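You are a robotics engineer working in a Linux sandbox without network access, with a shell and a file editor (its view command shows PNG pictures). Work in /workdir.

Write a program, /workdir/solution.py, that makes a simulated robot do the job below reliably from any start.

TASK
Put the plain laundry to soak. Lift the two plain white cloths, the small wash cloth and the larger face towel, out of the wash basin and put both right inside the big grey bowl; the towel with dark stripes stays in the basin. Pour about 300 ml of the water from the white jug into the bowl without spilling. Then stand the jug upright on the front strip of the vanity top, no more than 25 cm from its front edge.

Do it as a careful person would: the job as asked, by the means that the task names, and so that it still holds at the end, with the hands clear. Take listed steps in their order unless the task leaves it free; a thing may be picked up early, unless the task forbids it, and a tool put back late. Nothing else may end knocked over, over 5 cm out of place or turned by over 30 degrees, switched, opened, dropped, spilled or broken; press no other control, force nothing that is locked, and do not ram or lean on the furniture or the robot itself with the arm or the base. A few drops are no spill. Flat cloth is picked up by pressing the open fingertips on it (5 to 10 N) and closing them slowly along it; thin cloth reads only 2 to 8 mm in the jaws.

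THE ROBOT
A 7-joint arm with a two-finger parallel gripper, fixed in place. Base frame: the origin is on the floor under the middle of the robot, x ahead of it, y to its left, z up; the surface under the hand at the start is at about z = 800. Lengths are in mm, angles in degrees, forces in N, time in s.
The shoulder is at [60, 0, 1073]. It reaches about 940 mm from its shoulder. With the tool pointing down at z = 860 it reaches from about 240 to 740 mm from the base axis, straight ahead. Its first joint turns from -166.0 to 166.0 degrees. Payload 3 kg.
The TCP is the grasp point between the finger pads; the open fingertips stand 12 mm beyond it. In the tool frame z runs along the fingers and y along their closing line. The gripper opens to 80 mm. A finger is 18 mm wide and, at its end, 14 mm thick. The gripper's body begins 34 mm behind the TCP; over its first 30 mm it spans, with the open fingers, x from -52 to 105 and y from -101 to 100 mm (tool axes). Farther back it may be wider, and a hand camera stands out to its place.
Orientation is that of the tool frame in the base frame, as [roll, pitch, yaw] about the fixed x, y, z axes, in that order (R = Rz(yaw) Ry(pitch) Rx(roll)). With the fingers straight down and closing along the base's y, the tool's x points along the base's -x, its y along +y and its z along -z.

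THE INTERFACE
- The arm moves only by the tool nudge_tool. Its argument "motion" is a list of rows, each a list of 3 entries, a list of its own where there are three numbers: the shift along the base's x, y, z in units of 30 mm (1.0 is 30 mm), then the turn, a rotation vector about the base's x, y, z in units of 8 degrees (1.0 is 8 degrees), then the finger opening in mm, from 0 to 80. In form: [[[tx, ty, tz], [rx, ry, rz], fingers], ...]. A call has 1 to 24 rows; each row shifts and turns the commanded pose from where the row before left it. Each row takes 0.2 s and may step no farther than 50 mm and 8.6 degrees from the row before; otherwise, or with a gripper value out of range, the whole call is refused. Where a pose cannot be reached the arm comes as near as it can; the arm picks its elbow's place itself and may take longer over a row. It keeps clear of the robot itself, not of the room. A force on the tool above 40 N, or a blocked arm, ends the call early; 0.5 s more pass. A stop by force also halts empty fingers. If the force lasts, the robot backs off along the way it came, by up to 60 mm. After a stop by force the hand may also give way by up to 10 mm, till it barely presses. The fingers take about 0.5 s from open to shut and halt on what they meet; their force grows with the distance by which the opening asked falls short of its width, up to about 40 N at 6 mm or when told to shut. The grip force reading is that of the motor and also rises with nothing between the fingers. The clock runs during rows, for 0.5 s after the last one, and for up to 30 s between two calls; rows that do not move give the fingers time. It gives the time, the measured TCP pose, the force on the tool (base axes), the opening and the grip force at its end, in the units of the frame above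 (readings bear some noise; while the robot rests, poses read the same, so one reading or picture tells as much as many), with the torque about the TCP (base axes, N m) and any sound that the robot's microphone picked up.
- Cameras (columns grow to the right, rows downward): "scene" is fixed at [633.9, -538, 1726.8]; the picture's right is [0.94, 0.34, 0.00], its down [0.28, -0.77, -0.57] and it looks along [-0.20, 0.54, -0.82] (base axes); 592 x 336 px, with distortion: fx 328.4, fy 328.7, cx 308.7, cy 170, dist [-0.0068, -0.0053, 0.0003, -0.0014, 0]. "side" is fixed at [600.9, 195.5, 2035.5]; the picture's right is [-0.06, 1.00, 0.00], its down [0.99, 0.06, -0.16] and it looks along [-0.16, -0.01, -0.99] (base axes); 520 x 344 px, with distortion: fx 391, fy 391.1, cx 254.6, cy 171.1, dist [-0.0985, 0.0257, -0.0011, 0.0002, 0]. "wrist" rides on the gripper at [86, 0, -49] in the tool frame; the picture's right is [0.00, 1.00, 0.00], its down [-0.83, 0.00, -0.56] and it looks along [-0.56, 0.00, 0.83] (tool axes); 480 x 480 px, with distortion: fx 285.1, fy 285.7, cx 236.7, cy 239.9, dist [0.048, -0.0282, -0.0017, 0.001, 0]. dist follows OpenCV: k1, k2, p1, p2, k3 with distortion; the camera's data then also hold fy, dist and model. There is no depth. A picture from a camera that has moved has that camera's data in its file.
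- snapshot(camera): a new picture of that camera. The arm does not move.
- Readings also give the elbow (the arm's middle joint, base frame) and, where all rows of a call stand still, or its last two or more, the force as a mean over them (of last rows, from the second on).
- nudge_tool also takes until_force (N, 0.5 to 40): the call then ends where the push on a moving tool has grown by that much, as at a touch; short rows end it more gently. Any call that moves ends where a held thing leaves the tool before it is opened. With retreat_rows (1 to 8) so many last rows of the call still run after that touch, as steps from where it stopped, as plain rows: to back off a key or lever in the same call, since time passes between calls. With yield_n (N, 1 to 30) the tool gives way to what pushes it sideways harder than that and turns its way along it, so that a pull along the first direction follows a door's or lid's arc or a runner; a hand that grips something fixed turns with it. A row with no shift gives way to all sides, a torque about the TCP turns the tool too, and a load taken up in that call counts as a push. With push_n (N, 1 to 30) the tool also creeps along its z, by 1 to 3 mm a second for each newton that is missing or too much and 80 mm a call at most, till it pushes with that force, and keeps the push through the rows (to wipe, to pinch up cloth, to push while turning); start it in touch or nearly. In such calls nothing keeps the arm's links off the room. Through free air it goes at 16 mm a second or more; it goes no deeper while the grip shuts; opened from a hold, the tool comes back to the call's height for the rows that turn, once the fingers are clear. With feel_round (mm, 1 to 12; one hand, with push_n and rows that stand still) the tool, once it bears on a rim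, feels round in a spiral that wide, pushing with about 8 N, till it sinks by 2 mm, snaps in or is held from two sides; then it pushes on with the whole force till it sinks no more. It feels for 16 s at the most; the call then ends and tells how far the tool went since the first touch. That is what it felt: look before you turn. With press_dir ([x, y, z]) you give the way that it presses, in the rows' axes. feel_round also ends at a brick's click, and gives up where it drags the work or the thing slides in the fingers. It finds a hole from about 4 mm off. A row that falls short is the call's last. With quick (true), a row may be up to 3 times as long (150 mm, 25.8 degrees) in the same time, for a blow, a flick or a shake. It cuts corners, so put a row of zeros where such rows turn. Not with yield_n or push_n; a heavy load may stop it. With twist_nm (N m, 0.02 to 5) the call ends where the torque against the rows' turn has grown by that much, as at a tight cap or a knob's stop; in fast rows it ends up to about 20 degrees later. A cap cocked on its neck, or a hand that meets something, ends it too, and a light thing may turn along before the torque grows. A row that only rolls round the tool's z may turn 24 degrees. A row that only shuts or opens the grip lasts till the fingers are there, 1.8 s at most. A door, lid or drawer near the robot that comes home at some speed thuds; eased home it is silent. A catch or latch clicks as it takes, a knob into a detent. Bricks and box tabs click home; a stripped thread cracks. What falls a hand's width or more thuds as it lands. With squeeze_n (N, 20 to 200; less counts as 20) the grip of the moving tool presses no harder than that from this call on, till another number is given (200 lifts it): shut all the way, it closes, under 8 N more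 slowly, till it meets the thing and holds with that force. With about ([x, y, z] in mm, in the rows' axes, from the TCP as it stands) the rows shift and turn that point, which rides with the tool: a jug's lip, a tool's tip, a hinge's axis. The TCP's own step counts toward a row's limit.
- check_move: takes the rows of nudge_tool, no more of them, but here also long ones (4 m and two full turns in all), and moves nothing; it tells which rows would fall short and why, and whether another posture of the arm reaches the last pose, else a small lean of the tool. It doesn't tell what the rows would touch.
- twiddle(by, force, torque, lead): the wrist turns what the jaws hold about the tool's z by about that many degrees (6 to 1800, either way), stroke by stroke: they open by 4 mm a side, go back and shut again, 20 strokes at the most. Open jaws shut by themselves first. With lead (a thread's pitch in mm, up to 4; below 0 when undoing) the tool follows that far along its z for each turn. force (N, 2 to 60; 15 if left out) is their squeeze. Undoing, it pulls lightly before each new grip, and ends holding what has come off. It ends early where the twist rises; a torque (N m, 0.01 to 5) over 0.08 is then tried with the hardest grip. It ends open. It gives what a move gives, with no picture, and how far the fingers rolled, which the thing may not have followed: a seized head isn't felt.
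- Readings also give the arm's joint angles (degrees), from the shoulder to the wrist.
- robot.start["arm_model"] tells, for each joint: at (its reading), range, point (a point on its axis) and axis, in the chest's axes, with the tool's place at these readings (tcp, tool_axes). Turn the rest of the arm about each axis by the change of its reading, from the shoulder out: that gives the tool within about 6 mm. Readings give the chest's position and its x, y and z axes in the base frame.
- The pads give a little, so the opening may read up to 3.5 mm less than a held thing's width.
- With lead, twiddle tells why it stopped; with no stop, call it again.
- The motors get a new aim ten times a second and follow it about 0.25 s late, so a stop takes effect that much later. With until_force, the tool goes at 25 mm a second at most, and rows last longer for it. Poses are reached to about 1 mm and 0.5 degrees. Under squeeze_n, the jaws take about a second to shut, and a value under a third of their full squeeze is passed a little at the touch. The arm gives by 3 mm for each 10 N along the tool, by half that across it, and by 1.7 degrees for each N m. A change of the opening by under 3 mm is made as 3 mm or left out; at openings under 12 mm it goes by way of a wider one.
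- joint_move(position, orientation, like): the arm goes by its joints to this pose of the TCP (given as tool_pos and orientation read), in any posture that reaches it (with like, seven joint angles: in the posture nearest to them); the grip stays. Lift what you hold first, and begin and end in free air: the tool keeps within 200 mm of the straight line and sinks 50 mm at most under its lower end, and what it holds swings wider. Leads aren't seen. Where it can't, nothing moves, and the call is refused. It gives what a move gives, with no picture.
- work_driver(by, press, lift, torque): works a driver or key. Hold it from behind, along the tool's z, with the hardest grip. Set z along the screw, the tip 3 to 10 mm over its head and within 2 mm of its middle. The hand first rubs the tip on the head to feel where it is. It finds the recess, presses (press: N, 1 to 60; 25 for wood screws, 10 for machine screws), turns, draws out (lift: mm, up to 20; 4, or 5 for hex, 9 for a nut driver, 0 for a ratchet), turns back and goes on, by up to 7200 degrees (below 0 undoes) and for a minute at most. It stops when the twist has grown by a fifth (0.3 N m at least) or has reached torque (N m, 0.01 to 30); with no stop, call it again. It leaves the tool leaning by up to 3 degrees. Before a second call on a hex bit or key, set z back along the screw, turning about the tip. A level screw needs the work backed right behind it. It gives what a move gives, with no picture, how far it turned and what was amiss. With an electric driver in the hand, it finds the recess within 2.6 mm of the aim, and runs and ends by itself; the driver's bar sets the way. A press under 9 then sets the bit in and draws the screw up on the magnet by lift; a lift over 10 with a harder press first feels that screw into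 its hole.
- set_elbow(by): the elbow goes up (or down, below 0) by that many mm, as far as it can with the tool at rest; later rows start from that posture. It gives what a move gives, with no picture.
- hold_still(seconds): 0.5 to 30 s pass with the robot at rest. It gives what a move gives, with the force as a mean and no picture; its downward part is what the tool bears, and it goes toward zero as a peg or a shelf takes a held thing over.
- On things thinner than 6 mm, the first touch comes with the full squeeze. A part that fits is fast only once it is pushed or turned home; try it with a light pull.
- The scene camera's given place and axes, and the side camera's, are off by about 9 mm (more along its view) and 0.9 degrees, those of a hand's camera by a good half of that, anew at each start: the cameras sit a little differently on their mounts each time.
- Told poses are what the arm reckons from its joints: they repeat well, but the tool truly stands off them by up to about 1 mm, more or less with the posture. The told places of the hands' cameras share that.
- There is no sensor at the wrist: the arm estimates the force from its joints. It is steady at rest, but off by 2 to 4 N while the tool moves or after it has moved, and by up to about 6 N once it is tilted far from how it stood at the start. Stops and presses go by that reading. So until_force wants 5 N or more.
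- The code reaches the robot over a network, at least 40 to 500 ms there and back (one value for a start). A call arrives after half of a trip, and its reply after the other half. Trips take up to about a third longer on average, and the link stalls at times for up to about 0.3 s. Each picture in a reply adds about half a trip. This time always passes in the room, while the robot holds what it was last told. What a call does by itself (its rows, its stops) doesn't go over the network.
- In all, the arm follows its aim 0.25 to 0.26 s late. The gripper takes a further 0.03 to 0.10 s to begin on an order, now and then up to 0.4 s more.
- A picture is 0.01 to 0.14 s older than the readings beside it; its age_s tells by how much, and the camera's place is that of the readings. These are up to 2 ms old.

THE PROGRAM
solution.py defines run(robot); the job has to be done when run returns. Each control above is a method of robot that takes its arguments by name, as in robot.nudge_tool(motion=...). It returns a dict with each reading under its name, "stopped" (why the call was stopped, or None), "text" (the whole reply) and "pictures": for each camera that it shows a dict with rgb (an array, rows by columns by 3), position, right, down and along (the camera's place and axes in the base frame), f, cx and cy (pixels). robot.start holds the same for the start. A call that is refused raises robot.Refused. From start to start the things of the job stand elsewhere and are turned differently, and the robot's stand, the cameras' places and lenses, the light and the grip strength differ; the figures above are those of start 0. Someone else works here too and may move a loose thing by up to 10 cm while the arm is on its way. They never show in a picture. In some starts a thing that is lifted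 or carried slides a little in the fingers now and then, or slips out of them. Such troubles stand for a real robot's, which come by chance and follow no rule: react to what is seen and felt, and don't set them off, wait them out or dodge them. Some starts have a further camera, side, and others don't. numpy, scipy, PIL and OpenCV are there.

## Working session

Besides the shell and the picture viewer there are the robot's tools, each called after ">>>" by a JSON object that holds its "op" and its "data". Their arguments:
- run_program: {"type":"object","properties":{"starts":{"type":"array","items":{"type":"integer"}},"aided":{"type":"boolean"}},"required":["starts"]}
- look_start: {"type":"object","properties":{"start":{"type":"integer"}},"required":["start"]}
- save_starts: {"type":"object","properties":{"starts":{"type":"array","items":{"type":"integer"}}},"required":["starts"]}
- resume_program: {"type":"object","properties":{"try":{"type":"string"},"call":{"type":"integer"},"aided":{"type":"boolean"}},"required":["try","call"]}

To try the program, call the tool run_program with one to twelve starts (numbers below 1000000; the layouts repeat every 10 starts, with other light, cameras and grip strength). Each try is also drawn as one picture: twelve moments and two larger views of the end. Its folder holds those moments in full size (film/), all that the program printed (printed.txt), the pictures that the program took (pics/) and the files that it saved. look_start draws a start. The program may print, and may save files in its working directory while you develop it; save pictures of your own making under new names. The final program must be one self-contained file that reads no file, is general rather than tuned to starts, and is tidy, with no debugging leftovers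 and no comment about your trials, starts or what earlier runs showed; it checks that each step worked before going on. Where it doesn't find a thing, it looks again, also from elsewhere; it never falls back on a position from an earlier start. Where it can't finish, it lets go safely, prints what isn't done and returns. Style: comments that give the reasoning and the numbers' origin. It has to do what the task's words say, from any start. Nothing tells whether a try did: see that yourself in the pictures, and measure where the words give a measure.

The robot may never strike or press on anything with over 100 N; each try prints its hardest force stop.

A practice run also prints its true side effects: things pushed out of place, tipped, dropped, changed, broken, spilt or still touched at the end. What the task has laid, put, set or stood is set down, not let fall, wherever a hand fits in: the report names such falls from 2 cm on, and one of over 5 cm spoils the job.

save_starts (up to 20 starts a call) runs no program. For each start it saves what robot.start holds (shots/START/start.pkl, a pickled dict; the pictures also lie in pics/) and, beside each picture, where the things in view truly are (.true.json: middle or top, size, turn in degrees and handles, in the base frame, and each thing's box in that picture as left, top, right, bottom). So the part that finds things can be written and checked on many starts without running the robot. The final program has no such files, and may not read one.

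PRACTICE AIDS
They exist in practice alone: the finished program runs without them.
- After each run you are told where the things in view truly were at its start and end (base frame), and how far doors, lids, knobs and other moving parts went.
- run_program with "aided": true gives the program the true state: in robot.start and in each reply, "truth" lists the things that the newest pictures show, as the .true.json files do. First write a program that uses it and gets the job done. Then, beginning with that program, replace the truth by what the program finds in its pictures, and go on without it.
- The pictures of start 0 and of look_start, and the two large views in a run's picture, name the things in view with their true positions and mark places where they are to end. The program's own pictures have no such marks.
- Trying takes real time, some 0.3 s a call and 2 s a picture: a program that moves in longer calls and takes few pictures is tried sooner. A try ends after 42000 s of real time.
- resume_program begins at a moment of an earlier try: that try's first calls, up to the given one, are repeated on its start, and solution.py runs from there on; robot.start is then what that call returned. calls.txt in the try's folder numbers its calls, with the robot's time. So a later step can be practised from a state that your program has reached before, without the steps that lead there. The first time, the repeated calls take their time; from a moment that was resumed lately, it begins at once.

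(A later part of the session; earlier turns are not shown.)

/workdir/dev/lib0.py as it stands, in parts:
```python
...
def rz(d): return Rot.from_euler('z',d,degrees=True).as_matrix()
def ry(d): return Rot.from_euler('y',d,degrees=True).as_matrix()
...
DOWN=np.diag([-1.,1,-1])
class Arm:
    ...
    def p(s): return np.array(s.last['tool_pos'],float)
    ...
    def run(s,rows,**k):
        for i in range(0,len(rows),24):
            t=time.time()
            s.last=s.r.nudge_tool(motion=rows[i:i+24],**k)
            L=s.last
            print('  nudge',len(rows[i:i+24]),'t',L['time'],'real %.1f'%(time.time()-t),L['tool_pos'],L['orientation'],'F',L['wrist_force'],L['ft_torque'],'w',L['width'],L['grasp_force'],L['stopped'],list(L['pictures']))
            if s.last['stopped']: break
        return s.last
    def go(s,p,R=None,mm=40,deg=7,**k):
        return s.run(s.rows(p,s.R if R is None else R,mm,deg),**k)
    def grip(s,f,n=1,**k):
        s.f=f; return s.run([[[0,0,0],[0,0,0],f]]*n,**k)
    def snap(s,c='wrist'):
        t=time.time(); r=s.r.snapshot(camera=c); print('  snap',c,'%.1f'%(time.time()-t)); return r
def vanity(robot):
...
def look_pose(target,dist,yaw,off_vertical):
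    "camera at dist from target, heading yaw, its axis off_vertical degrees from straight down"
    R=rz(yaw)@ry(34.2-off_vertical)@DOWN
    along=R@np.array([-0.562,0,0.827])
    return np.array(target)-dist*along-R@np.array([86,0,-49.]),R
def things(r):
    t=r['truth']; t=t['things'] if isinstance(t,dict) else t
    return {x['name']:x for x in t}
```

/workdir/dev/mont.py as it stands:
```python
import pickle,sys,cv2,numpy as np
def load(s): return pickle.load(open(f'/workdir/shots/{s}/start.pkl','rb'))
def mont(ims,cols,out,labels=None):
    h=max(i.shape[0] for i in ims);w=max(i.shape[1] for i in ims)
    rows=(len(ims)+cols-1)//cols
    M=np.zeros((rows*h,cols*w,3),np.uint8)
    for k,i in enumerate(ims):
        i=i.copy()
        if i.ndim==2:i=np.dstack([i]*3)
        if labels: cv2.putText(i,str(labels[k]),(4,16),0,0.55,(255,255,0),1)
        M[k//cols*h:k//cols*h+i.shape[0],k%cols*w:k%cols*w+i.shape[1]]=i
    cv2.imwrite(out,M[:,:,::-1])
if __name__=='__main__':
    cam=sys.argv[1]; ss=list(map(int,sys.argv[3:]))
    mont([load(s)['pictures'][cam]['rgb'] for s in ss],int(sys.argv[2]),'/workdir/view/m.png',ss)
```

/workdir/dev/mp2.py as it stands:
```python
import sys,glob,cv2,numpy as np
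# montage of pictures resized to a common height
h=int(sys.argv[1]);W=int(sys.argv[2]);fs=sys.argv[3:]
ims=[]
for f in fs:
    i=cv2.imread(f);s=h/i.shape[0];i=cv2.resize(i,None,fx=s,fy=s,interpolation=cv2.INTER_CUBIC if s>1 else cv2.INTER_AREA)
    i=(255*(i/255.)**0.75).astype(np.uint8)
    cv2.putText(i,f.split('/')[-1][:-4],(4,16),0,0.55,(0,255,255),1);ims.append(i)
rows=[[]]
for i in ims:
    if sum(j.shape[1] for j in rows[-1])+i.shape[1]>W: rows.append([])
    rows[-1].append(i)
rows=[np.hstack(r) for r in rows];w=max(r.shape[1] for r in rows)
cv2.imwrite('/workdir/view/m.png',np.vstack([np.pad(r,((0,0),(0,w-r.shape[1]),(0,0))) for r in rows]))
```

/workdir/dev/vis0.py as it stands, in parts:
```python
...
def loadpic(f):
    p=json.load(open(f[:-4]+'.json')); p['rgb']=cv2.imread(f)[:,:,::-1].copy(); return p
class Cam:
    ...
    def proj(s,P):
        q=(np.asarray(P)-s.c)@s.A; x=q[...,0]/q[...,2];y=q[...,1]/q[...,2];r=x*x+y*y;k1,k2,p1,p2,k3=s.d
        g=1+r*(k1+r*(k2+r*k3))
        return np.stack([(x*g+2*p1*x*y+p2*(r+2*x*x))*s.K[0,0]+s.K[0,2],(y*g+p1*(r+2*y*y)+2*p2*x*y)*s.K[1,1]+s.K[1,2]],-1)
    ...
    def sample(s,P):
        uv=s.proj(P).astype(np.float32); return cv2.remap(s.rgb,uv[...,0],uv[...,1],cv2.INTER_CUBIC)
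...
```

View /workdir/view/m.png

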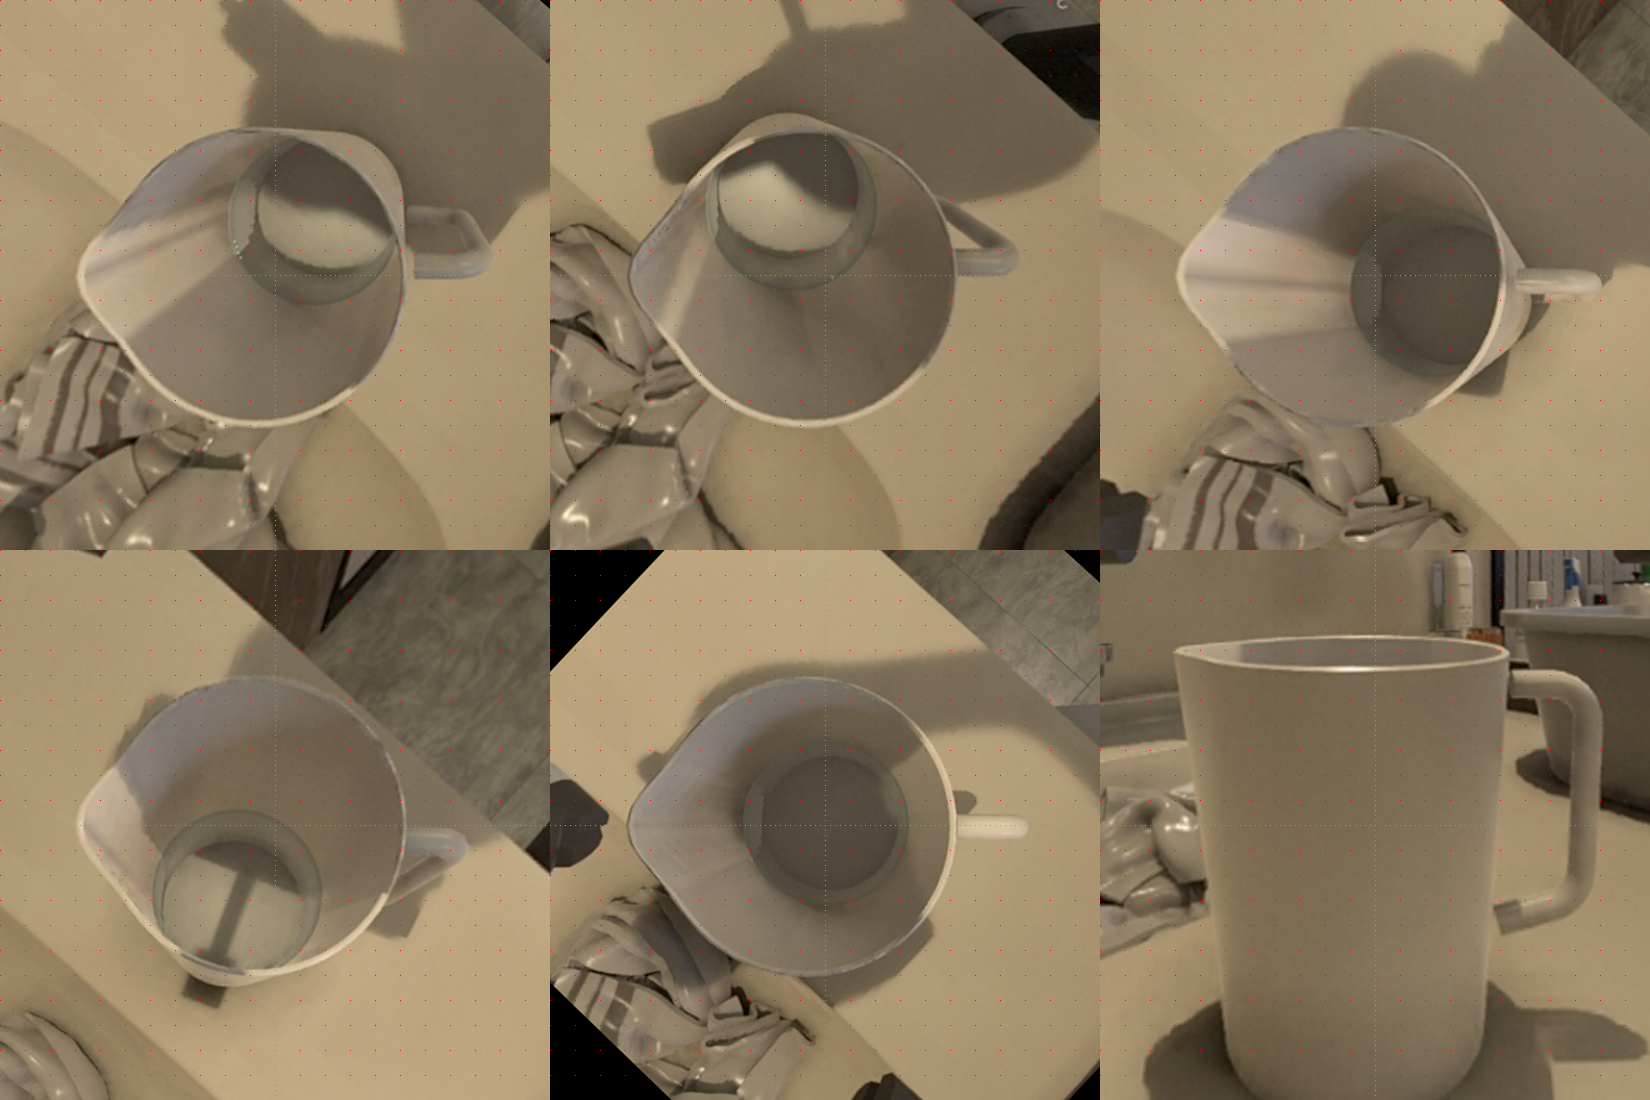

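```bash
cd /workdir/dev; cat > j2.py <<'E'
from vis0 import *
from mont import mont
fs=sorted(glob.glob('/workdir/runs/004_start0/pics/*wrist.png'))[1:14]
pics=[loadpic(f) for f in fs]+[loadpic(f'/workdir/runs/002_start0/pics/{k}_wrist.png') for k in('024','027')]
L=[np.log(cv2.GaussianBlur(p['rgb'].astype(np.float32),(0,0),0.6)+8) for p in pics]
yaw=np.radians(-131)
def ring(x,y,z,r,a): return np.stack([x+r*np.cos(a+yaw),y+r*np.sin(a+yaw),z+0*a],-1)
def search(l,uv,n,w):
    s=np.arange(-w,w+.01,0.25);q=uv[:,None]+n[:,None]*s[None,:,None]
    v=np.stack([map_coordinates(l[...,c],[q[...,1],q[...,0]],order=3,mode='nearest') for c in range(3)],-1)
    return s,v
m=np.array([0,-2,8,.15,-.53,-.9]);x=np.r_[m,429.2,379,945.6,59,60,48]
a=np.radians(np.arange(-130,131,3.))
def curves(x,k):
    c=Cam(pics[k],x[:6]);out=[]
    P=ring(x[6],x[7],x[8],x[9],a);uv=c.proj(P);t=c.proj(ring(x[6],x[7],x[8],x[9],a+.01))-uv
    out.append((uv,t,'ridge'))
    if k in(8,9,10,11):
        slope=(x[10]-x[11])/145.;ap=np.array([x[6],x[7],x[8]-x[10]/slope]);d=c.c-ap
        b=np.arctan2(d[1],d[0])-yaw;e=np.arccos(slope*d[2]/np.hypot(d[0],d[1]))
        for an in(b+e,b-e):
            if np.cos(an)<-0.6: continue
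            h=np.arange(15,130,4.);uv=c.proj(ring(x[6],x[7],x[8]-145+h,x[11]+slope*h,an+0*h));out.append((uv,np.gradient(uv,axis=0),'edge'))
    return out
for w in(4,3,2,2):
    obs=[]
    for k in range(len(pics)):
        o=[]
        for uv,t,kind in curves(x,k):
            n=np.c_[t[:,1],-t[:,0]];n/=np.linalg.norm(n,axis=1)[:,None]
            s,v=search(L[k],uv,n,w+2)
            if kind=='ridge':
                g=v.mean(-1);sc=np.minimum(g[:,8:-8]-g[:,:-16],g[:,8:-8]-g[:,16:]);th=0.03
            else: sc=np.linalg.norm(v[:,10:-6]-v[:,6:-10],axis=-1);th=0.05
            i=sc.argmax(1);o.append((uv+n*s[8:-8][i][:,None],n,sc.max(1)>th))
        obs.append(o)
    def res(x): return np.concatenate([((c[0]-o[0])*o[1]).sum(1)[o[2]] for k in range(len(pics)) for c,o in zip(curves(x,k),obs[k])])
    r=least_squares(res,x,loss='cauchy',f_scale=0.5);x=r.x;print(x,len(r.fun),np.median(np.abs(r.fun)))
np.save('m0.npy',x[:6])
ims=[]
A,H=np.meshgrid(np.radians(np.arange(-180,180,0.5)),np.arange(100,-20,-0.5))
for k in(0,1,2,3,4,5,6,12,13,14):
    c=Cam(pics[k],x[:6]);i=c.sample(ring(x[6],x[7],x[8]-145+H,x[11]-2+(x[10]-x[11])*H/145,A)).astype(np.float32)
    l=np.log(cv2.GaussianBlur(i,(0,0),1)+3);g=l[...,1]-0.72*l[...,0]-0.28*l[...,2]
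    i=(255*(i/255.)**0.7).astype(np.uint8);i[::20,::20]=(255,0,0);ims+=[i,np.clip(128+(g-np.median(g))*1000,0,255).astype(np.uint8)]
mont(ims[2:14],2,'/workdir/view/m.png')
E
python3 j2.py
```

```text
[  0.09  -2.2   10.23   0.21  -0.53  -0.9  429.05 378.29 946.4   58.75  58.81  50.79] 1328 0.3128944404261026
[  0.02  -2.19  10.12   0.21  -0.51  -0.93 429.06 378.3  946.42  58.78  58.89  50.8 ] 1329 0.26782456771128843
[  0.09  -2.17  10.11   0.21  -0.53  -0.92 429.05 378.3  946.42  58.78  58.92  50.78] 1324 0.25857692468224813
[ -0.02  -2.18  10.13   0.21  -0.5   -0.94 429.05 378.31 946.41  58.78  58.94  50.79] 1326 0.2549868638440925
```

View /workdir/view/m.png

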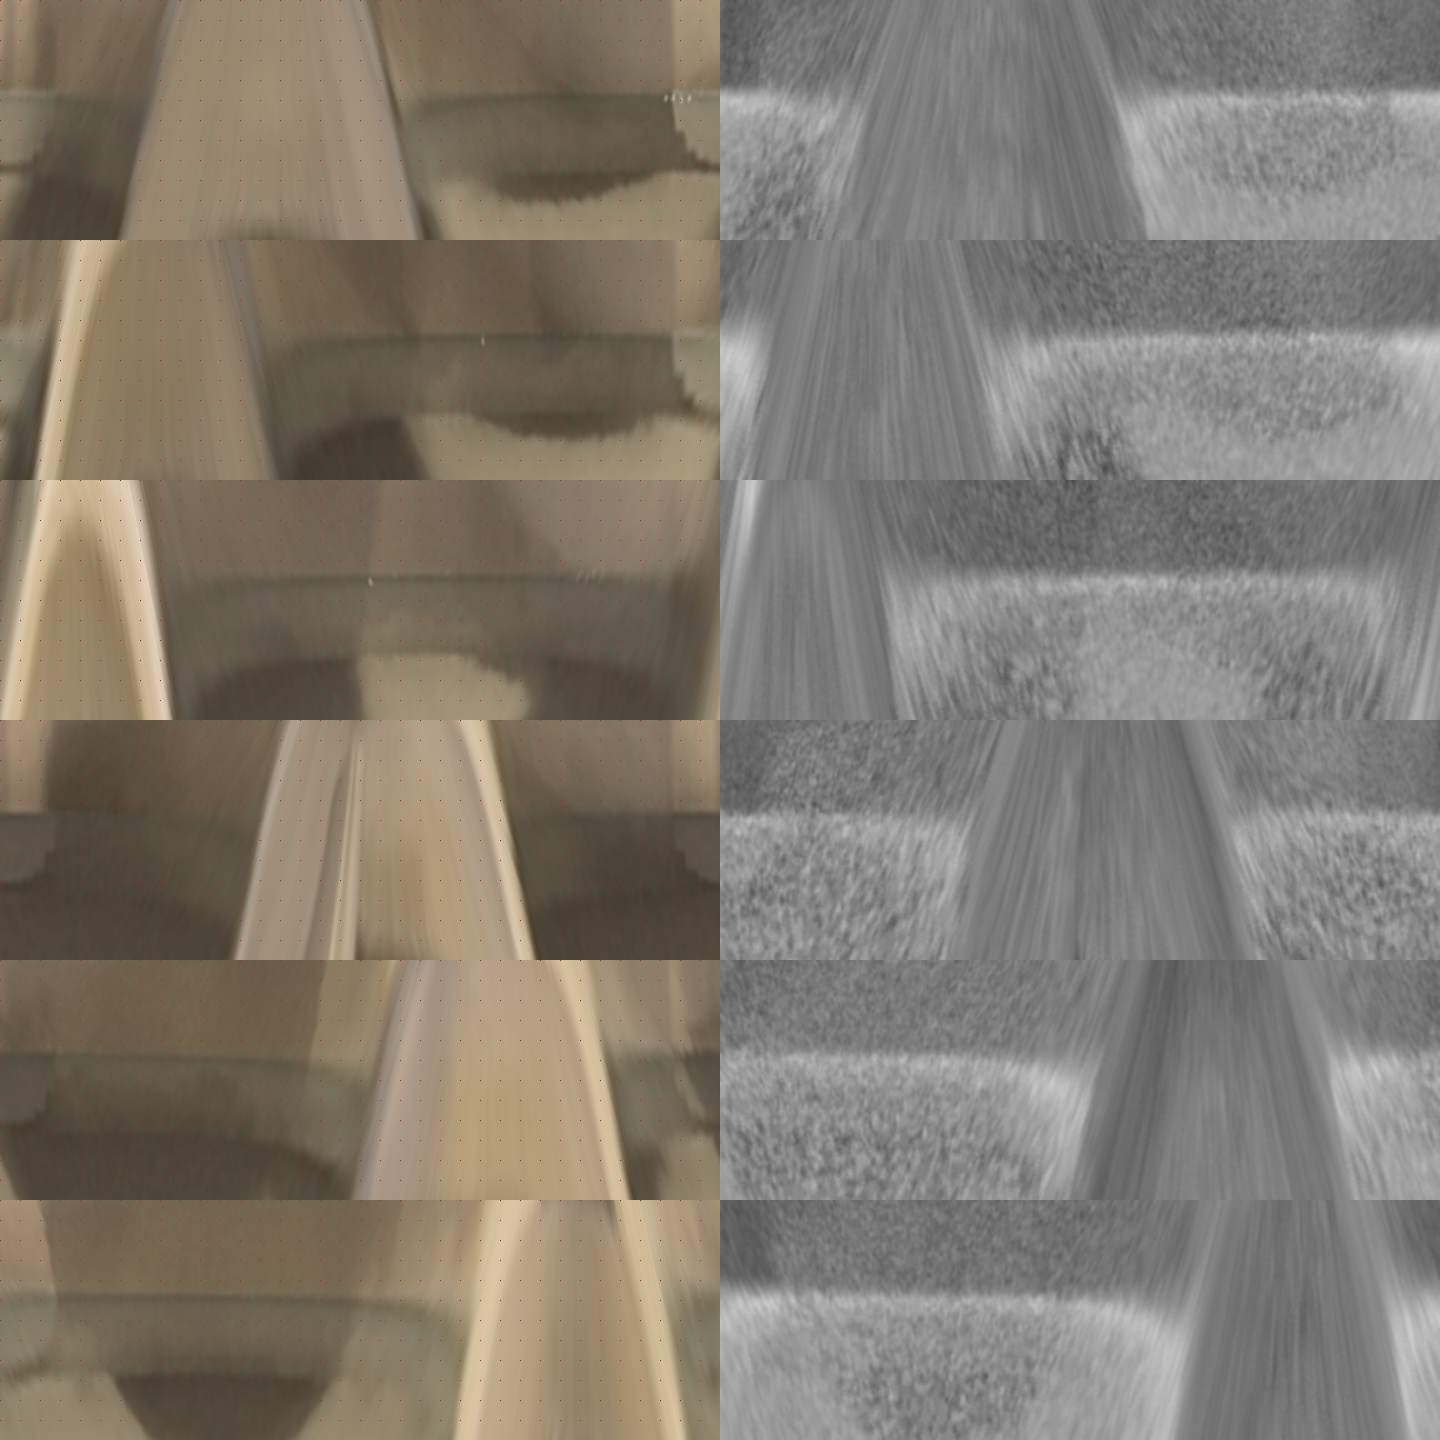

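```bash
cd /workdir/dev; cat > j3.py <<'E'
from vis0 import *
from scipy.ndimage import gaussian_filter1d, gaussian_filter
fs=sorted(glob.glob('/workdir/runs/004_start0/pics/*wrist.png'))[1:14]
pics=[loadpic(f) for f in fs]+[loadpic(f'/workdir/runs/002_start0/pics/{k}_wrist.png') for k in('024','027')]
m=np.load('m0.npy');J=np.array([429.05,378.31,946.41-145])
def ring(z,r,a): return J+np.stack([r*np.cos(a),r*np.sin(a),z+0*a],-1)
hs=np.arange(45,70,0.5);rs=np.arange(46,56,0.25);a=np.radians(np.arange(0,360,2.))
S=np.zeros((len(hs),len(rs)))
for k in(0,1,2,3,4,5,6,12,13,14):
    c=Cam(pics[k],m);l=np.log(cv2.GaussianBlur(c.rgb.astype(np.float32),(0,0),0.7)+3);g=l[...,1]-0.72*l[...,0]-0.28*l[...,2]
    for i,h in enumerate(hs):
        for j,r in enumerate(rs):
            P=ring(h,r,a);q=c.c+(P-c.c)*((J[2]+145-c.c[2])/(P[:,2]-c.c[2]))[:,None];ok=np.hypot(*(q-J)[:,:2].T)<54
            uv=c.proj(P);n=c.proj(ring(h,r+1,a))-uv;n/=np.linalg.norm(n,axis=1)[:,None]
            f=lambda u:map_coordinates(g,[u[:,1],u[:,0]],order=1)
            S[i,j]+=(f(uv-n)-f(uv+n))[ok].sum()
for j in range(0,len(rs),2): print(rs[j],hs[S[:,j].argmax()],'%.1f'%S[:,j].max())
E
python3 j3.py
cat > kin0.py <<'E'
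import pickle,numpy as np
from scipy.spatial.transform import Rotation as Rot
np.set_printoptions(precision=1,suppress=True,linewidth=200)
M=pickle.load(open('/workdir/shots/0/start.pkl','rb'))['arm_model']
def fk(q):
    R=np.eye(3);t=np.array([0,0,1073.]);pts=[];ax=[]
    for a,p,d in zip(M['axis'],M['point'],np.array(q)-M['at']):
        a=np.array(a);p=np.array(p);pts.append(R@p+t);ax.append(R@a)
        Q=Rot.from_rotvec(a*np.radians(d)).as_matrix();t=t+R@(p-Q@p);R=R@Q
    return R@M['tcp']+t,R@np.array(M['tool_axes']).T,np.array(pts),np.array(ax)
print(fk(np.zeros(7)))
print(fk([16.6, -1.4, -25.1, 156.4, -2.0, 24.9, -7.7])[:2],fk([10.7, -4.5, -15.8, 87.2, -4.6, 126.8, -7.1])[0])
E
python3 kin0.py
```

```text
46.0 67.5 6.0
46.5 67.0 7.7
47.0 66.0 9.9
47.5 65.5 12.5
48.0 64.5 15.7
48.5 63.0 19.2
49.0 61.5 22.9
49.5 60.0 26.3
50.0 58.5 29.1
50.5 57.0 30.9
51.0 55.5 32.0
51.5 54.0 32.1
52.0 53.0 31.4
52.5 51.5 30.2
53.0 50.5 28.5
53.5 49.0 26.7
54.0 48.0 24.6
54.5 47.0 22.6
55.0 45.5 20.7
55.5 45.0 18.8
(array([ -28.1,   -0. , 1979.9]), array([[ 1., -0., -0.],
       [ 0.,  1.,  0.],
       [ 0., -0.,  1.]]), array([[  60. ,    0. , 1073. ],
       [  60. ,    0. , 1073. ],
       [  60. ,   -0. , 1389. ],
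       [ 142.5,    0. , 1388.9],
       [  60. ,   -0.1, 1772.9],
       [  60. ,   -0.1, 1772.9],
       [ -28.1,   -0. , 1879.9]]), array([[ 0.,  0.,  1.],
       [-0.,  1.,  0.],
       [ 0., -0.,  1.],
       [ 0.,  1.,  0.],
       [-0.,  0.,  1.],
       [ 0.,  1., -0.],
       [-0.,  0.,  1.]]))
(array([455.7, -57.3, 870. ]), array([[-1., -0., -0.],
       [-0.,  1., -0.],
       [ 0., -0., -1.]])) [ 459.6  -57.9 1300.7]
```

```bash
cd /workdir; sed -i "s/L\['stopped'\],list(L\['pictures'\]))/L['stopped'],'Q',L['joint angles'],[l for l in L['text'].split(chr(10)) if 'sound' in l or 'hear' in l])/; s/; print('  snap',c,'%.1f'%(time.time()-t))//" dev/lib0.py
cat >> dev/lib0.py <<'E'
def T(p,R):
    M=np.eye(4);M[:3,:3]=R;M[:3,3]=p;return M
def unit(d): return np.array([np.cos(np.radians(d)),np.sin(np.radians(d)),0])
def grasp_in_jug(side,flip,off=22,depth=18,lean=3.5):
    "jug frame: origin at foot, x toward the spout"
    az=180+side*off
    R=rz(az)@ry(lean)@rz(90*flip)@DOWN
    return T(unit(az)*(58.3-0.06*depth)+[0,0,145-depth],R)
def follow(a,poses,mm=40,deg=7,**k):
    rows=[];p,R=a.p,a.R
    for M in poses:
        d=M[:3,3]-p;w=Rot.from_matrix(M[:3,:3]@R.T).as_rotvec(degrees=True)
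        n=max(1,int(np.ceil(max(np.linalg.norm(d)/mm,np.linalg.norm(w)/deg))))
        rows+=[[(d/n/30).tolist(),(w/n/8).tolist(),a.f]]*n;p,R=M[:3,3],M[:3,:3]
    return a.run(rows,**k)
def up(M,z): return T([0,0,z],np.eye(3))@M
LIP=np.array([70,0,145.])
def pour_pose(c,psi,tilt,low):
    R=rz(psi)@ry(tilt);drop=max(0,(R@(LIP-[51,0,0]))[2])
    return T(np.array([c[0],c[1],low+drop])-R@LIP,R)
E
cat dev/lib0.py > solution.py; cat >> solution.py <<'E'
def run(robot):
    a=Arm(robot)
    J=T([429,378.3,801],rz(49))
    def look(J):
        for yaw in(-20,60):
            p,R=look_pose(J[:3,3]+[0,0,100],240,yaw,28); a.go(p,R); r=a.snap()
        t=things(r)['white jug'];print('LOOK',t); 
        return T(np.r_[(np.array(t['centre'])-20*unit(t['yaw']))[:2],801],rz(t['yaw']+180))
    look(J)
    G=grasp_in_jug(1,1)
    for tilt in(58,64,70,76):
        a.f=30
        follow(a,[up(J@G,90)]);follow(a,[up(J@G,40)]);follow(a,[J@G],mm=15); a.grip(0)
        follow(a,[up(J@G,20)],mm=8); print(things(a.snap())['white jug'])
        follow(a,[up(J@G,180)],mm=25)
        c=(438,-58)
        follow(a,[pour_pose(c,90,0,975)@G],mm=25,deg=5)
        follow(a,[pour_pose(c,90,t,975)@G for t in np.arange(4,45,4)])
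        follow(a,[pour_pose(c,90,t,975)@G for t in np.arange(45,tilt+.1,1)])
        r=a.snap('scene');a.snap('side');print(things(r)['white jug'],'tilt by tool %.2f'%np.degrees(np.arccos((a.R@G[:3,:3].T)[2,2])))
        print(robot.hold_still(seconds=4)['text'] if tilt==64 else robot.hold_still(seconds=4)['wrist_force']);a.snap('scene');a.snap()
        follow(a,[pour_pose(c,90,t,975)@G for t in np.linspace(tilt-3,0,18)])
        follow(a,[up(J@G,180)],mm=25,deg=5)
        follow(a,[up(J@G,12)],mm=25);follow(a,[up(J@G,-5)],until_force=7)
        a.grip(30);follow(a,[up(J@G,90)],mm=20)
        J=look(J)
E
```

```text
(no output)
```

>>> {"op": "run_program", "data": {"starts": [0], "aided": true}}

```text
start 0: the program ran to its end; ended at 216 s after 106 calls; force stops 0; side effects: none; picture: runs/005_start0/film.png
truly, at the start (base frame, mm): small wash cloth middle [757.0, 257.0, 716.0], its own corners [[728.0, 151.0, 759.0], [799.0, 206.0, 723.0], [744.0, 366.0, 695.0], [779.0, 371.0, 694.0]], 26% lying open; soaking bowl middle [438.0, -58.0, 875.0], turned -89.0 degrees; white face towel middle [745.0, 305.0, 723.0], its own corners [[851.0, 358.0, 757.0], [753.0, 374.0, 707.0], [608.0, 283.0, 720.0], [623.0, 344.0, 712.0]], 21% lying open; white jug middle [416.0, 364.0, 873.0], turned -131.0 degrees; front strip of the vanity top top [383.0, 191.0, 800.0], turned -89.0 degrees
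truly, at the end (base frame, mm): small wash cloth middle [757.0, 257.0, 716.0], its own corners [[728.0, 151.0, 759.0], [799.0, 206.0, 723.0], [744.0, 366.0, 695.0], [779.0, 371.0, 694.0]], 26% lying open; soaking bowl middle [438.0, -58.0, 875.0], turned -89.0 degrees; white face towel middle [745.0, 305.0, 723.0], its own corners [[851.0, 358.0, 757.0], [753.0, 374.0, 707.0], [608.0, 283.0, 720.0], [623.0, 344.0, 712.0]], 21% lying open; white jug middle [418.0, 356.0, 873.0], turned -126.0 degrees; front strip of the vanity top top [383.0, 191.0, 800.0], turned -89.0 degrees
truly, parts that move: dryer switch slides from 0 (shut) to 12 (open) mm: -0 at the start, -0 to -0 on the way, -0 at the end
6 40.6 None Q [3.5, -21.1, -26.3, 133.6, -7.1, 68.0, -39.7] []
  nudge 11 t 179.6 real 5.5 [459.6, -158.8, 1139.3] [-141.9, -15.1, -163.6] F [-0.9, 0.3, -2.2] [-0.27, -0.55, -0.03] w 4.6 39.8 None Q [-2.4, -25.8, -3.5, 140.0, -45.4, 70.0, -9.4] []
  nudge 24 t 185.2 real 47.2 [459.7, -119.9, 1118.8] [-117.0, -20.5, -171.3] F [-1.5, 0.4, -2.3] [-0.05, -0.66, 0.1] w 4.6 39.9 None Q [-2.6, -20.2, 9.7, 144.1, -61.9, 80.6, 10.6] []
  nudge 8 t 187.5 real 93.4 [459.4, -104.2, 1106.3] [-108.4, -21.7, -174.4] F [-0.8, -0.3, -1.5] [-0.06, -0.75, -0.02] w 4.6 39.7 None Q [-2.0, -15.9, 14.0, 144.6, -65.7, 86.7, 17.2] []
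{'name': 'white jug', 'centre': [438.0, -151.0, 1062.0], 'size': [161.0, 120.0, 145.0], 'yaw': -94.0, 'tilt': 77, 'foot_top_z': [967.0, 1158.0]} tilt by tool 76.18
[-1.2, -0.1, -1.2]
  nudge 18 t 198.3 real 60.8 [459.5, -181.0, 1102.5] [176.9, 0.1, -157.9] F [-0.6, -1.5, -1.9] [0.02, -0.12, 0.02] w 4.4 40.0 None Q [4.2, -21.4, -26.7, 133.6, -7.6, 67.9, -39.9] []
  nudge 21 t 203.2 real 9.9 [417.2, 318.5, 1108.9] [176.1, -0.4, 167.0] F [-0.1, -2.0, -1.8] [0.0, -0.08, 0.06] w 4.4 39.9 None Q [17.5, -16.3, 21.6, 130.1, 9.8, 62.5, 47.3] []
  nudge 7 t 205.4 real 3.5 [416.0, 318.3, 939.4] [176.4, 0.0, 166.6] F [-1.0, -1.3, -1.4] [-0.03, -0.2, 0.12] w 4.4 39.9 None Q [16.9, -1.4, 24.6, 142.7, 4.4, 35.7, 51.4] []
  nudge 1 t 207.1 real 3.4 [417.2, 318.3, 928.9] [176.1, 0.0, 167.2] F [-1.0, -1.8, 1.4] [0.05, -0.23, 0.01] w 4.6 39.6 stopped in row 1: the force on the tool changed by as much as was asked; the commanded pose now lies on the row's line, as far along as the tool got Q [16.8, 0.1, 24.5, 143.1, 4.0, 33.6, 50.9] []
  nudge 1 t 208.2 real 1.4 [417.1, 318.7, 929.1] [176.6, 0.4, 167.2] F [-0.3, -1.3, 0.7] [0.02, -0.24, -0.04] w 29.6 0.0 None Q [16.9, 0.2, 24.6, 142.9, 2.8, 34.0, 52.0] []
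  nudge 5 t 210.2 real 1.6 [416.1, 318.5, 1018.0] [176.4, -0.2, 166.7] F [0.0, -1.2, -0.8] [0.13, -0.17, -0.03] w 29.6 0.1 None Q [17.3, -10.3, 23.5, 138.4, 8.5, 48.6, 48.5] []
  nudge 2 t 211.4 real 3.6 [399.3, 385.9, 1054.5] [-179.8, -6.1, 160.0] F [-0.8, -0.7, 0.0] [-0.1, -0.34, -0.1] w 29.6 0.0 None Q [19.2, -3.8, 27.4, 124.5, 8.2, 61.7, 62.3] []
  nudge 12 t 215.0 real 3.2 [413.7, 345.9, 1054.3] [179.9, -6.4, -119.6] F [-0.4, 0.1, -0.5] [-0.3, -0.22, 0.01] w 29.6 0.1 None Q [20.5, -5.0, 23.9, 125.3, 0.4, 65.5, -16.4] []
LOOK {'name': 'white jug', 'centre': [418.0, 356.0, 873.0], 'size': [161.0, 120.0, 145.0], 'yaw': -126.0, 'tilt': 0, 'foot_top_z': [800.0, 946.0]}
```

```bash
cd /workdir; grep -E "name|^\[" runs/005_start0/printed.txt | cut -c1-200 | sed "s/'size': \[161.0, 120.0, 145.0\], //; s/'name': 'white jug', //"; grep -o "t [0-9.]* real [0-9.]*" runs/005_start0/printed.txt | awk '$4>15'; ls runs/005_start0/pics/*.png | xargs -n1 basename | tr '\n' ' '; python3 dev/mp2.py 330 1900 $(ls runs/005_start0/pics/*.png | tail -n 16)
```

```text
LOOK {'centre': [416.0, 364.0, 873.0], 'yaw': -131.0, 'tilt': 0, 'foot_top_z': [800.0, 946.0]}
{'centre': [415.0, 361.0, 892.0], 'yaw': -130.0, 'tilt': 1, 'foot_top_z': [817.0, 967.0]}
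{'centre': [439.0, -169.0, 1074.0], 'yaw': -88.0, 'tilt': 59, 'foot_top_z': [967.0, 1182.0]} tilt by tool 57.92
[-2.0, 0.3, -4.4]
LOOK {'centre': [418.0, 361.0, 873.0], 'yaw': -127.0, 'tilt': 0, 'foot_top_z': [800.0, 946.0]}
{'centre': [416.0, 359.0, 892.0], 'yaw': -127.0, 'tilt': 1, 'foot_top_z': [818.0, 966.0]}
{'centre': [438.0, -164.0, 1072.0], 'yaw': -89.0, 'tilt': 65, 'foot_top_z': [968.0, 1176.0]} tilt by tool 64.44
LOOK {'centre': [418.0, 360.0, 873.0], 'yaw': -126.0, 'tilt': 0, 'foot_top_z': [800.0, 946.0]}
{'centre': [417.0, 357.0, 892.0], 'yaw': -125.0, 'tilt': 1, 'foot_top_z': [817.0, 967.0]}
{'centre': [439.0, -158.0, 1067.0], 'yaw': -86.0, 'tilt': 71, 'foot_top_z': [966.0, 1168.0]} tilt by tool 70.36
[-1.4, 0.0, -1.7]
LOOK {'centre': [418.0, 358.0, 873.0], 'yaw': -125.0, 'tilt': 0, 'foot_top_z': [800.0, 946.0]}
{'centre': [417.0, 356.0, 892.0], 'yaw': -126.0, 'tilt': 1, 'foot_top_z': [817.0, 966.0]}
{'centre': [438.0, -151.0, 1062.0], 'yaw': -94.0, 'tilt': 77, 'foot_top_z': [967.0, 1158.0]} tilt by tool 76.18
[-1.2, -0.1, -1.2]
LOOK {'centre': [418.0, 356.0, 873.0], 'yaw': -126.0, 'tilt': 0, 'foot_top_z': [800.0, 946.0]}
t 25.1 real 25.7
t 28.8 real 113.4
t 39.5 real 389.8
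t 44.5 real 299.6
t 46.7 real 132.8
t 48.3 real 96.3
t 49.4 real 68.2
t 51.2 real 100.7
t 52.4 real 68.4
t 55.9 real 191.3
t 59.3 real 187.6
t 60.5 real 71.3
t 61.9 real 81.4
t 63.0 real 70.8
t 64.4 real 75.9
t 67.0 real 126.9
t 71.9 real 268.8
t 74.9 real 161.4
t 79.7 real 361.4
t 90.5 real 298.7
t 95.4 real 213.9
t 131.8 real 127.2
t 132.9 real 87.9
t 143.7 real 292.5
t 148.8 real 133.1
t 185.2 real 47.2
t 187.5 real 93.4
t 198.3 real 60.8
000_scene.png 000_side.png 000_wrist.png 002_wrist.png 005_wrist.png 012_wrist.png 019_scene.png 020_side.png 023_scene.png 024_wrist.png 034_wrist.png 036_wrist.png 044_wrist.png 051_scene.png 052_side.png 055_scene.png 056_wrist.png 066_wrist.png 068_wrist.png 075_wrist.png 084_scene.png 085_side.png 087_scene.png 088_wrist.png 098_wrist.png 100_wrist.png 107_wrist.png 115_scene.png 116_side.png 118_scene.png 119_wrist.png 128_wrist.png 130_wrist.png 
```

View /workdir/view/m.png

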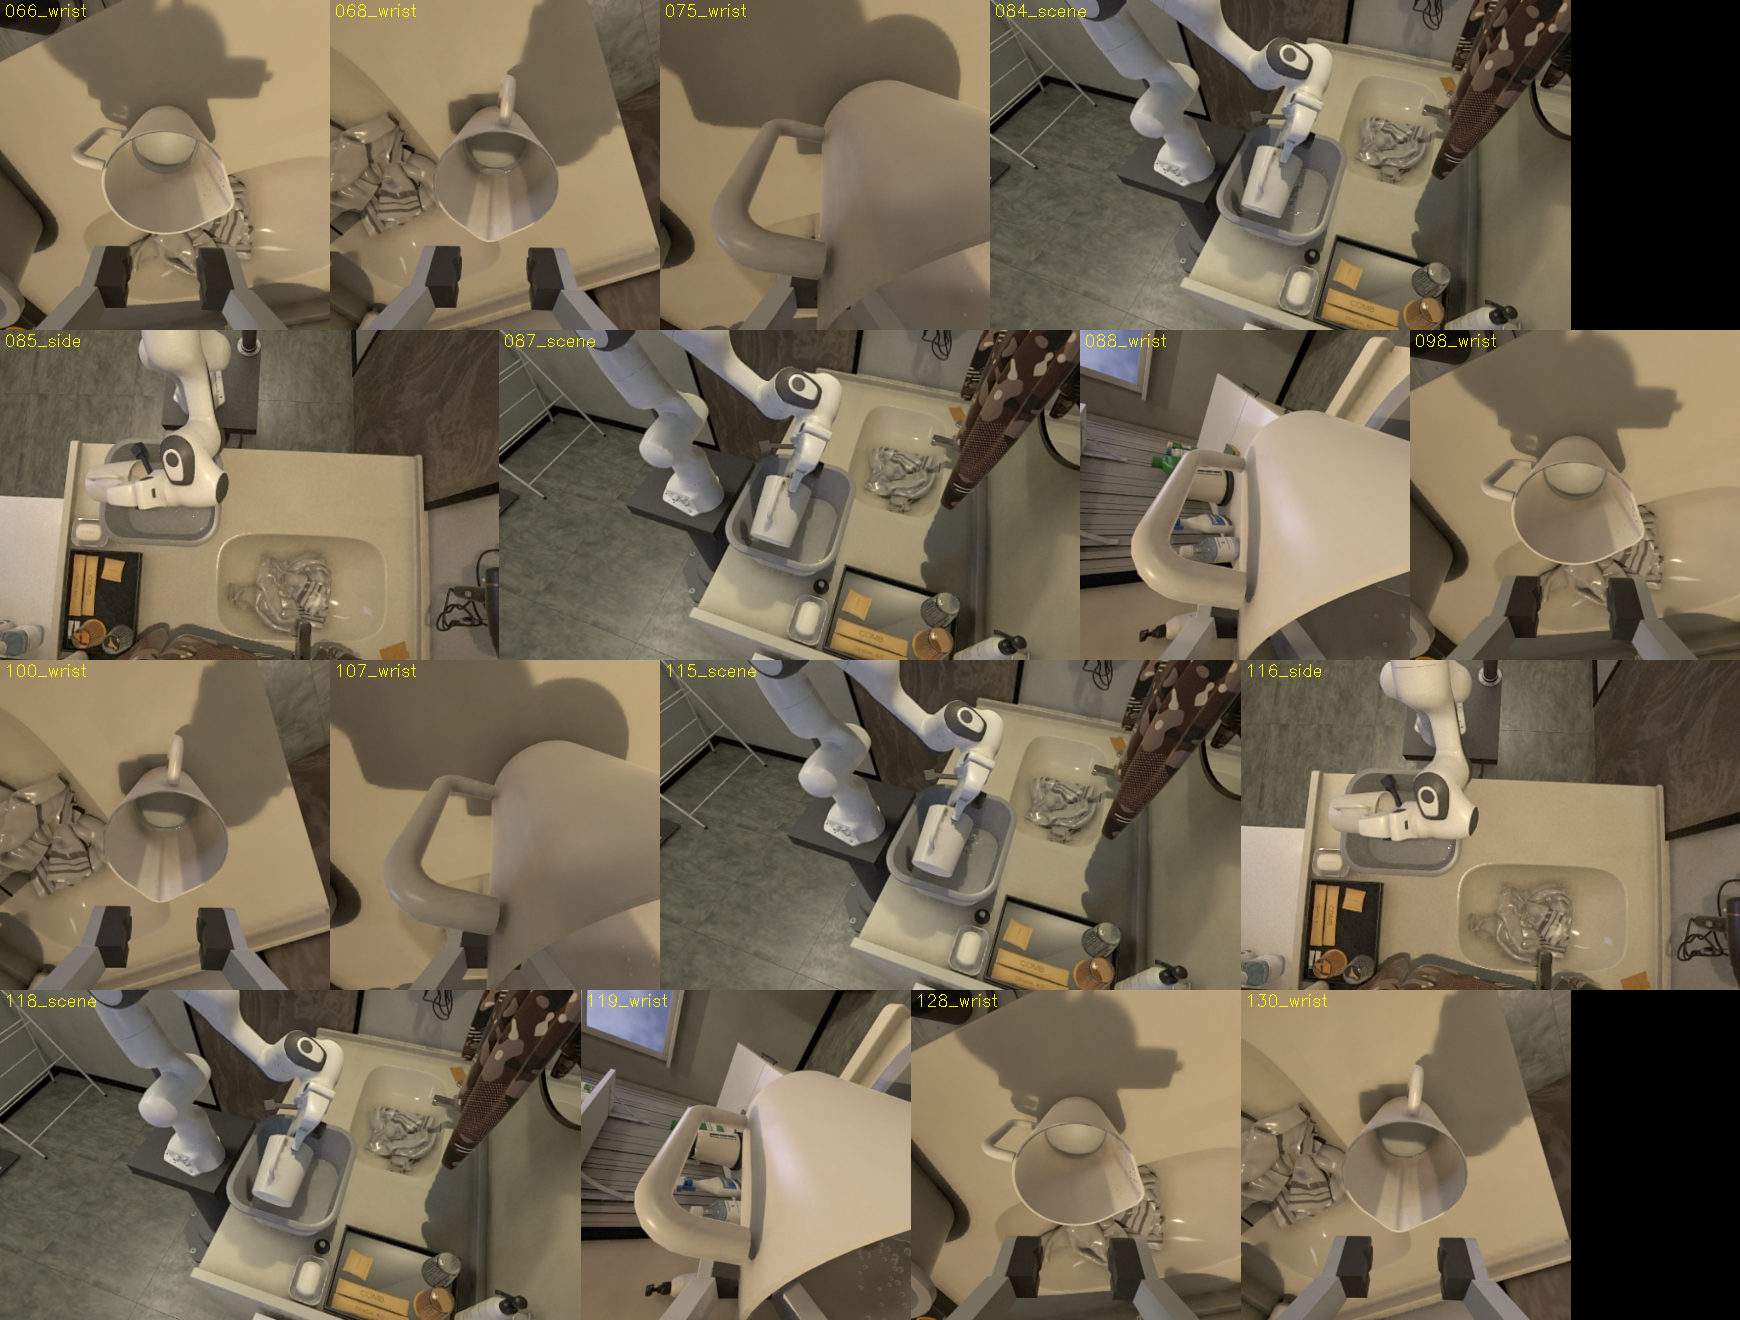

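```bash
cd /workdir/dev; cat > j4.py <<'E'
from vis0 import *
from mont import mont
from scipy.ndimage import gaussian_filter1d
m=np.load('m0.npy');D='/workdir/runs/005_start0/pics/'
def ring(x,y,z,r,a): return np.stack([x+r*np.cos(a),y+r*np.sin(a),z+0*a],-1)
ims=[]
for ks,c,yaw in[(('002','005'),(416,364),-131),(('034','036'),(418,361),-127),(('066','068'),(418,360),-126),(('098','100'),(418,358),-125),(('128','130'),(418,356),-126)]:
  for k in ks:
    cam=Cam(loadpic(D+k+'_wrist.png'),m);y=np.radians(yaw)
    x=np.r_[c[0]-20*np.cos(y),c[1]-20*np.sin(y),946.4];a=y+np.radians(np.arange(-130,131,2.))
    l=np.log(cv2.GaussianBlur(cam.rgb.astype(np.float32),(0,0),0.6)+8);g=l.mean(-1)
    for w in(5,3,2):
        uv=cam.proj(ring(*x,58.78,a));n=cam.proj(ring(*x,59.78,a))-uv;n/=np.linalg.norm(n,axis=1)[:,None]
        s=np.arange(-w-2,w+2.01,.25);q=uv[:,None]+n[:,None]*s[None,:,None];v=map_coordinates(g,[q[...,1],q[...,0]])
        sc=np.minimum(v[:,8:-8]-v[:,:-16],v[:,8:-8]-v[:,16:]);o=uv+n*s[8:-8][sc.argmax(1)][:,None];ok=sc.max(1)>.03
        x=least_squares(lambda x:((cam.proj(ring(*x,58.78,a))-o)*n).sum(1)[ok],x,loss='cauchy',f_scale=.5).x
    far=np.arctan2(x[1]-cam.c[1],x[0]-cam.c[0]);hs=np.arange(80,-15,-0.5)
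    A,H=np.meshgrid(far+np.radians(np.arange(-80,80,0.5)),hs)
    i=cam.sample(ring(x[0],x[1],x[2]-145+H,48.1+0.0585*H,A)).astype(np.float32)
    l=np.log(cv2.GaussianBlur(i,(0,0),1)+3);g=l[...,1]-0.72*l[...,0]-0.28*l[...,2]
    p=gaussian_filter1d(g[:,70:-70].mean(1),2,order=1);print(k,x,hs[p.argmax()],'%.4f'%p.max())
    i=(255*(i/255.)**0.7).astype(np.uint8);i[::20,::20]=(255,0,0);ims+=[i,np.clip(128+(g-np.median(g))*1000,0,255).astype(np.uint8)]
mont(ims,4,'/workdir/view/m.png')
def vol(h,b=3): 
    z=np.linspace(b,h,200);return np.trapezoid(np.pi*(48.1+.0585*z)**2,z)/1000
def cap(t,b=3,lip=0):
    z=np.linspace(b,145,400);r=48.1+.0585*z;d=np.clip((r[-1]+lip-(145-z)/np.tan(np.radians(t)))/r,-1,1)
    return np.trapezoid(r*r*(np.arccos(d)-d*np.sqrt(1-d*d)),z)/1000
print([(h,round(vol(h))) for h in(10,15,20,25,30,35,40,45,50,55,145)])
print([(t,round(cap(t)),round(cap(t,lip=5))) for t in(50,55,59,65,71,77,80)])
E
python3 j4.py; grep -o "nudge [0-9]* t [0-9.]* real [0-9.]*" ../runs/005_start0/printed.txt | awk '{printf "%s:%s ",$4,$6}'
```

```text
002 [428.75 378.74 947.02] 55.0 0.0055
005 [428.83 377.87 946.77] 54.5 0.0069
034 [429.13 376.58 947.15] 47.5 0.0047
036 [429.44 375.91 946.73] 47.5 0.0062
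066 [428.89 376.38 947.09] 30.5 0.0046
068 [429.2  375.75 946.74] 30.5 0.0058
098 [429.05 374.84 947.35] 20.5 0.0040
100 [429.14 373.89 946.92] 21.0 0.0054
128 [429.52 372.53 946.86] 12.0 0.0041
130 [429.69 371.63 947.01] 12.0 0.0044
[(10, 52), (15, 89), (20, 127), (25, 165), (30, 204), (35, 243), (40, 283), (45, 323), (50, 364), (55, 405), (145, 1229)]
[(50, 616, 564), (55, 509, 450), (59, 418, 359), (65, 290, 234), (71, 179, 130), (77, 87, 50), (80, 50, 21)]
1.9:1.5 5.6:3.1 9.2:3.3 10.4:1.3 11.7:1.4 12.9:1.8 14.2:2.6 16.8:4.7 21.8:9.1 25.1:25.7 28.8:113.4 39.5:389.8 44.5:299.6 46.7:132.8 48.3:96.3 49.4:68.2 51.2:100.7 52.4:68.4 55.9:191.3 59.3:187.6 60.5:71.3 61.9:81.4 63.0:70.8 64.4:75.9 67.0:126.9 71.9:268.8 74.9:161.4 79.7:361.4 90.5:298.7 95.4:213.9 97.6:6.1 99.3:3.2 100.4:1.6 102.2:1.9 103.5:2.5 107.1:3.4 110.5:3.4 111.7:2.1 113.0:1.6 114.2:1.6 115.6:2.6 118.1:4.4 123.2:10.9 126.2:5.8 131.8:127.2 132.9:87.9 143.7:292.5 148.8:133.1 150.9:4.6 152.6:3.0 153.8:1.5 155.6:1.6 156.8:1.1 160.4:3.1 163.8:2.6 165.0:1.2 166.3:1.5 167.7:2.4 169.1:2.6 171.7:4.2 176.6:9.0 179.6:5.5 185.2:47.2 187.5:93.4 198.3:60.8 203.2:9.9 205.4:3.5 207.1:3.4 208.2:1.4 210.2:1.6 211.4:3.6 215.0:3.2 
```

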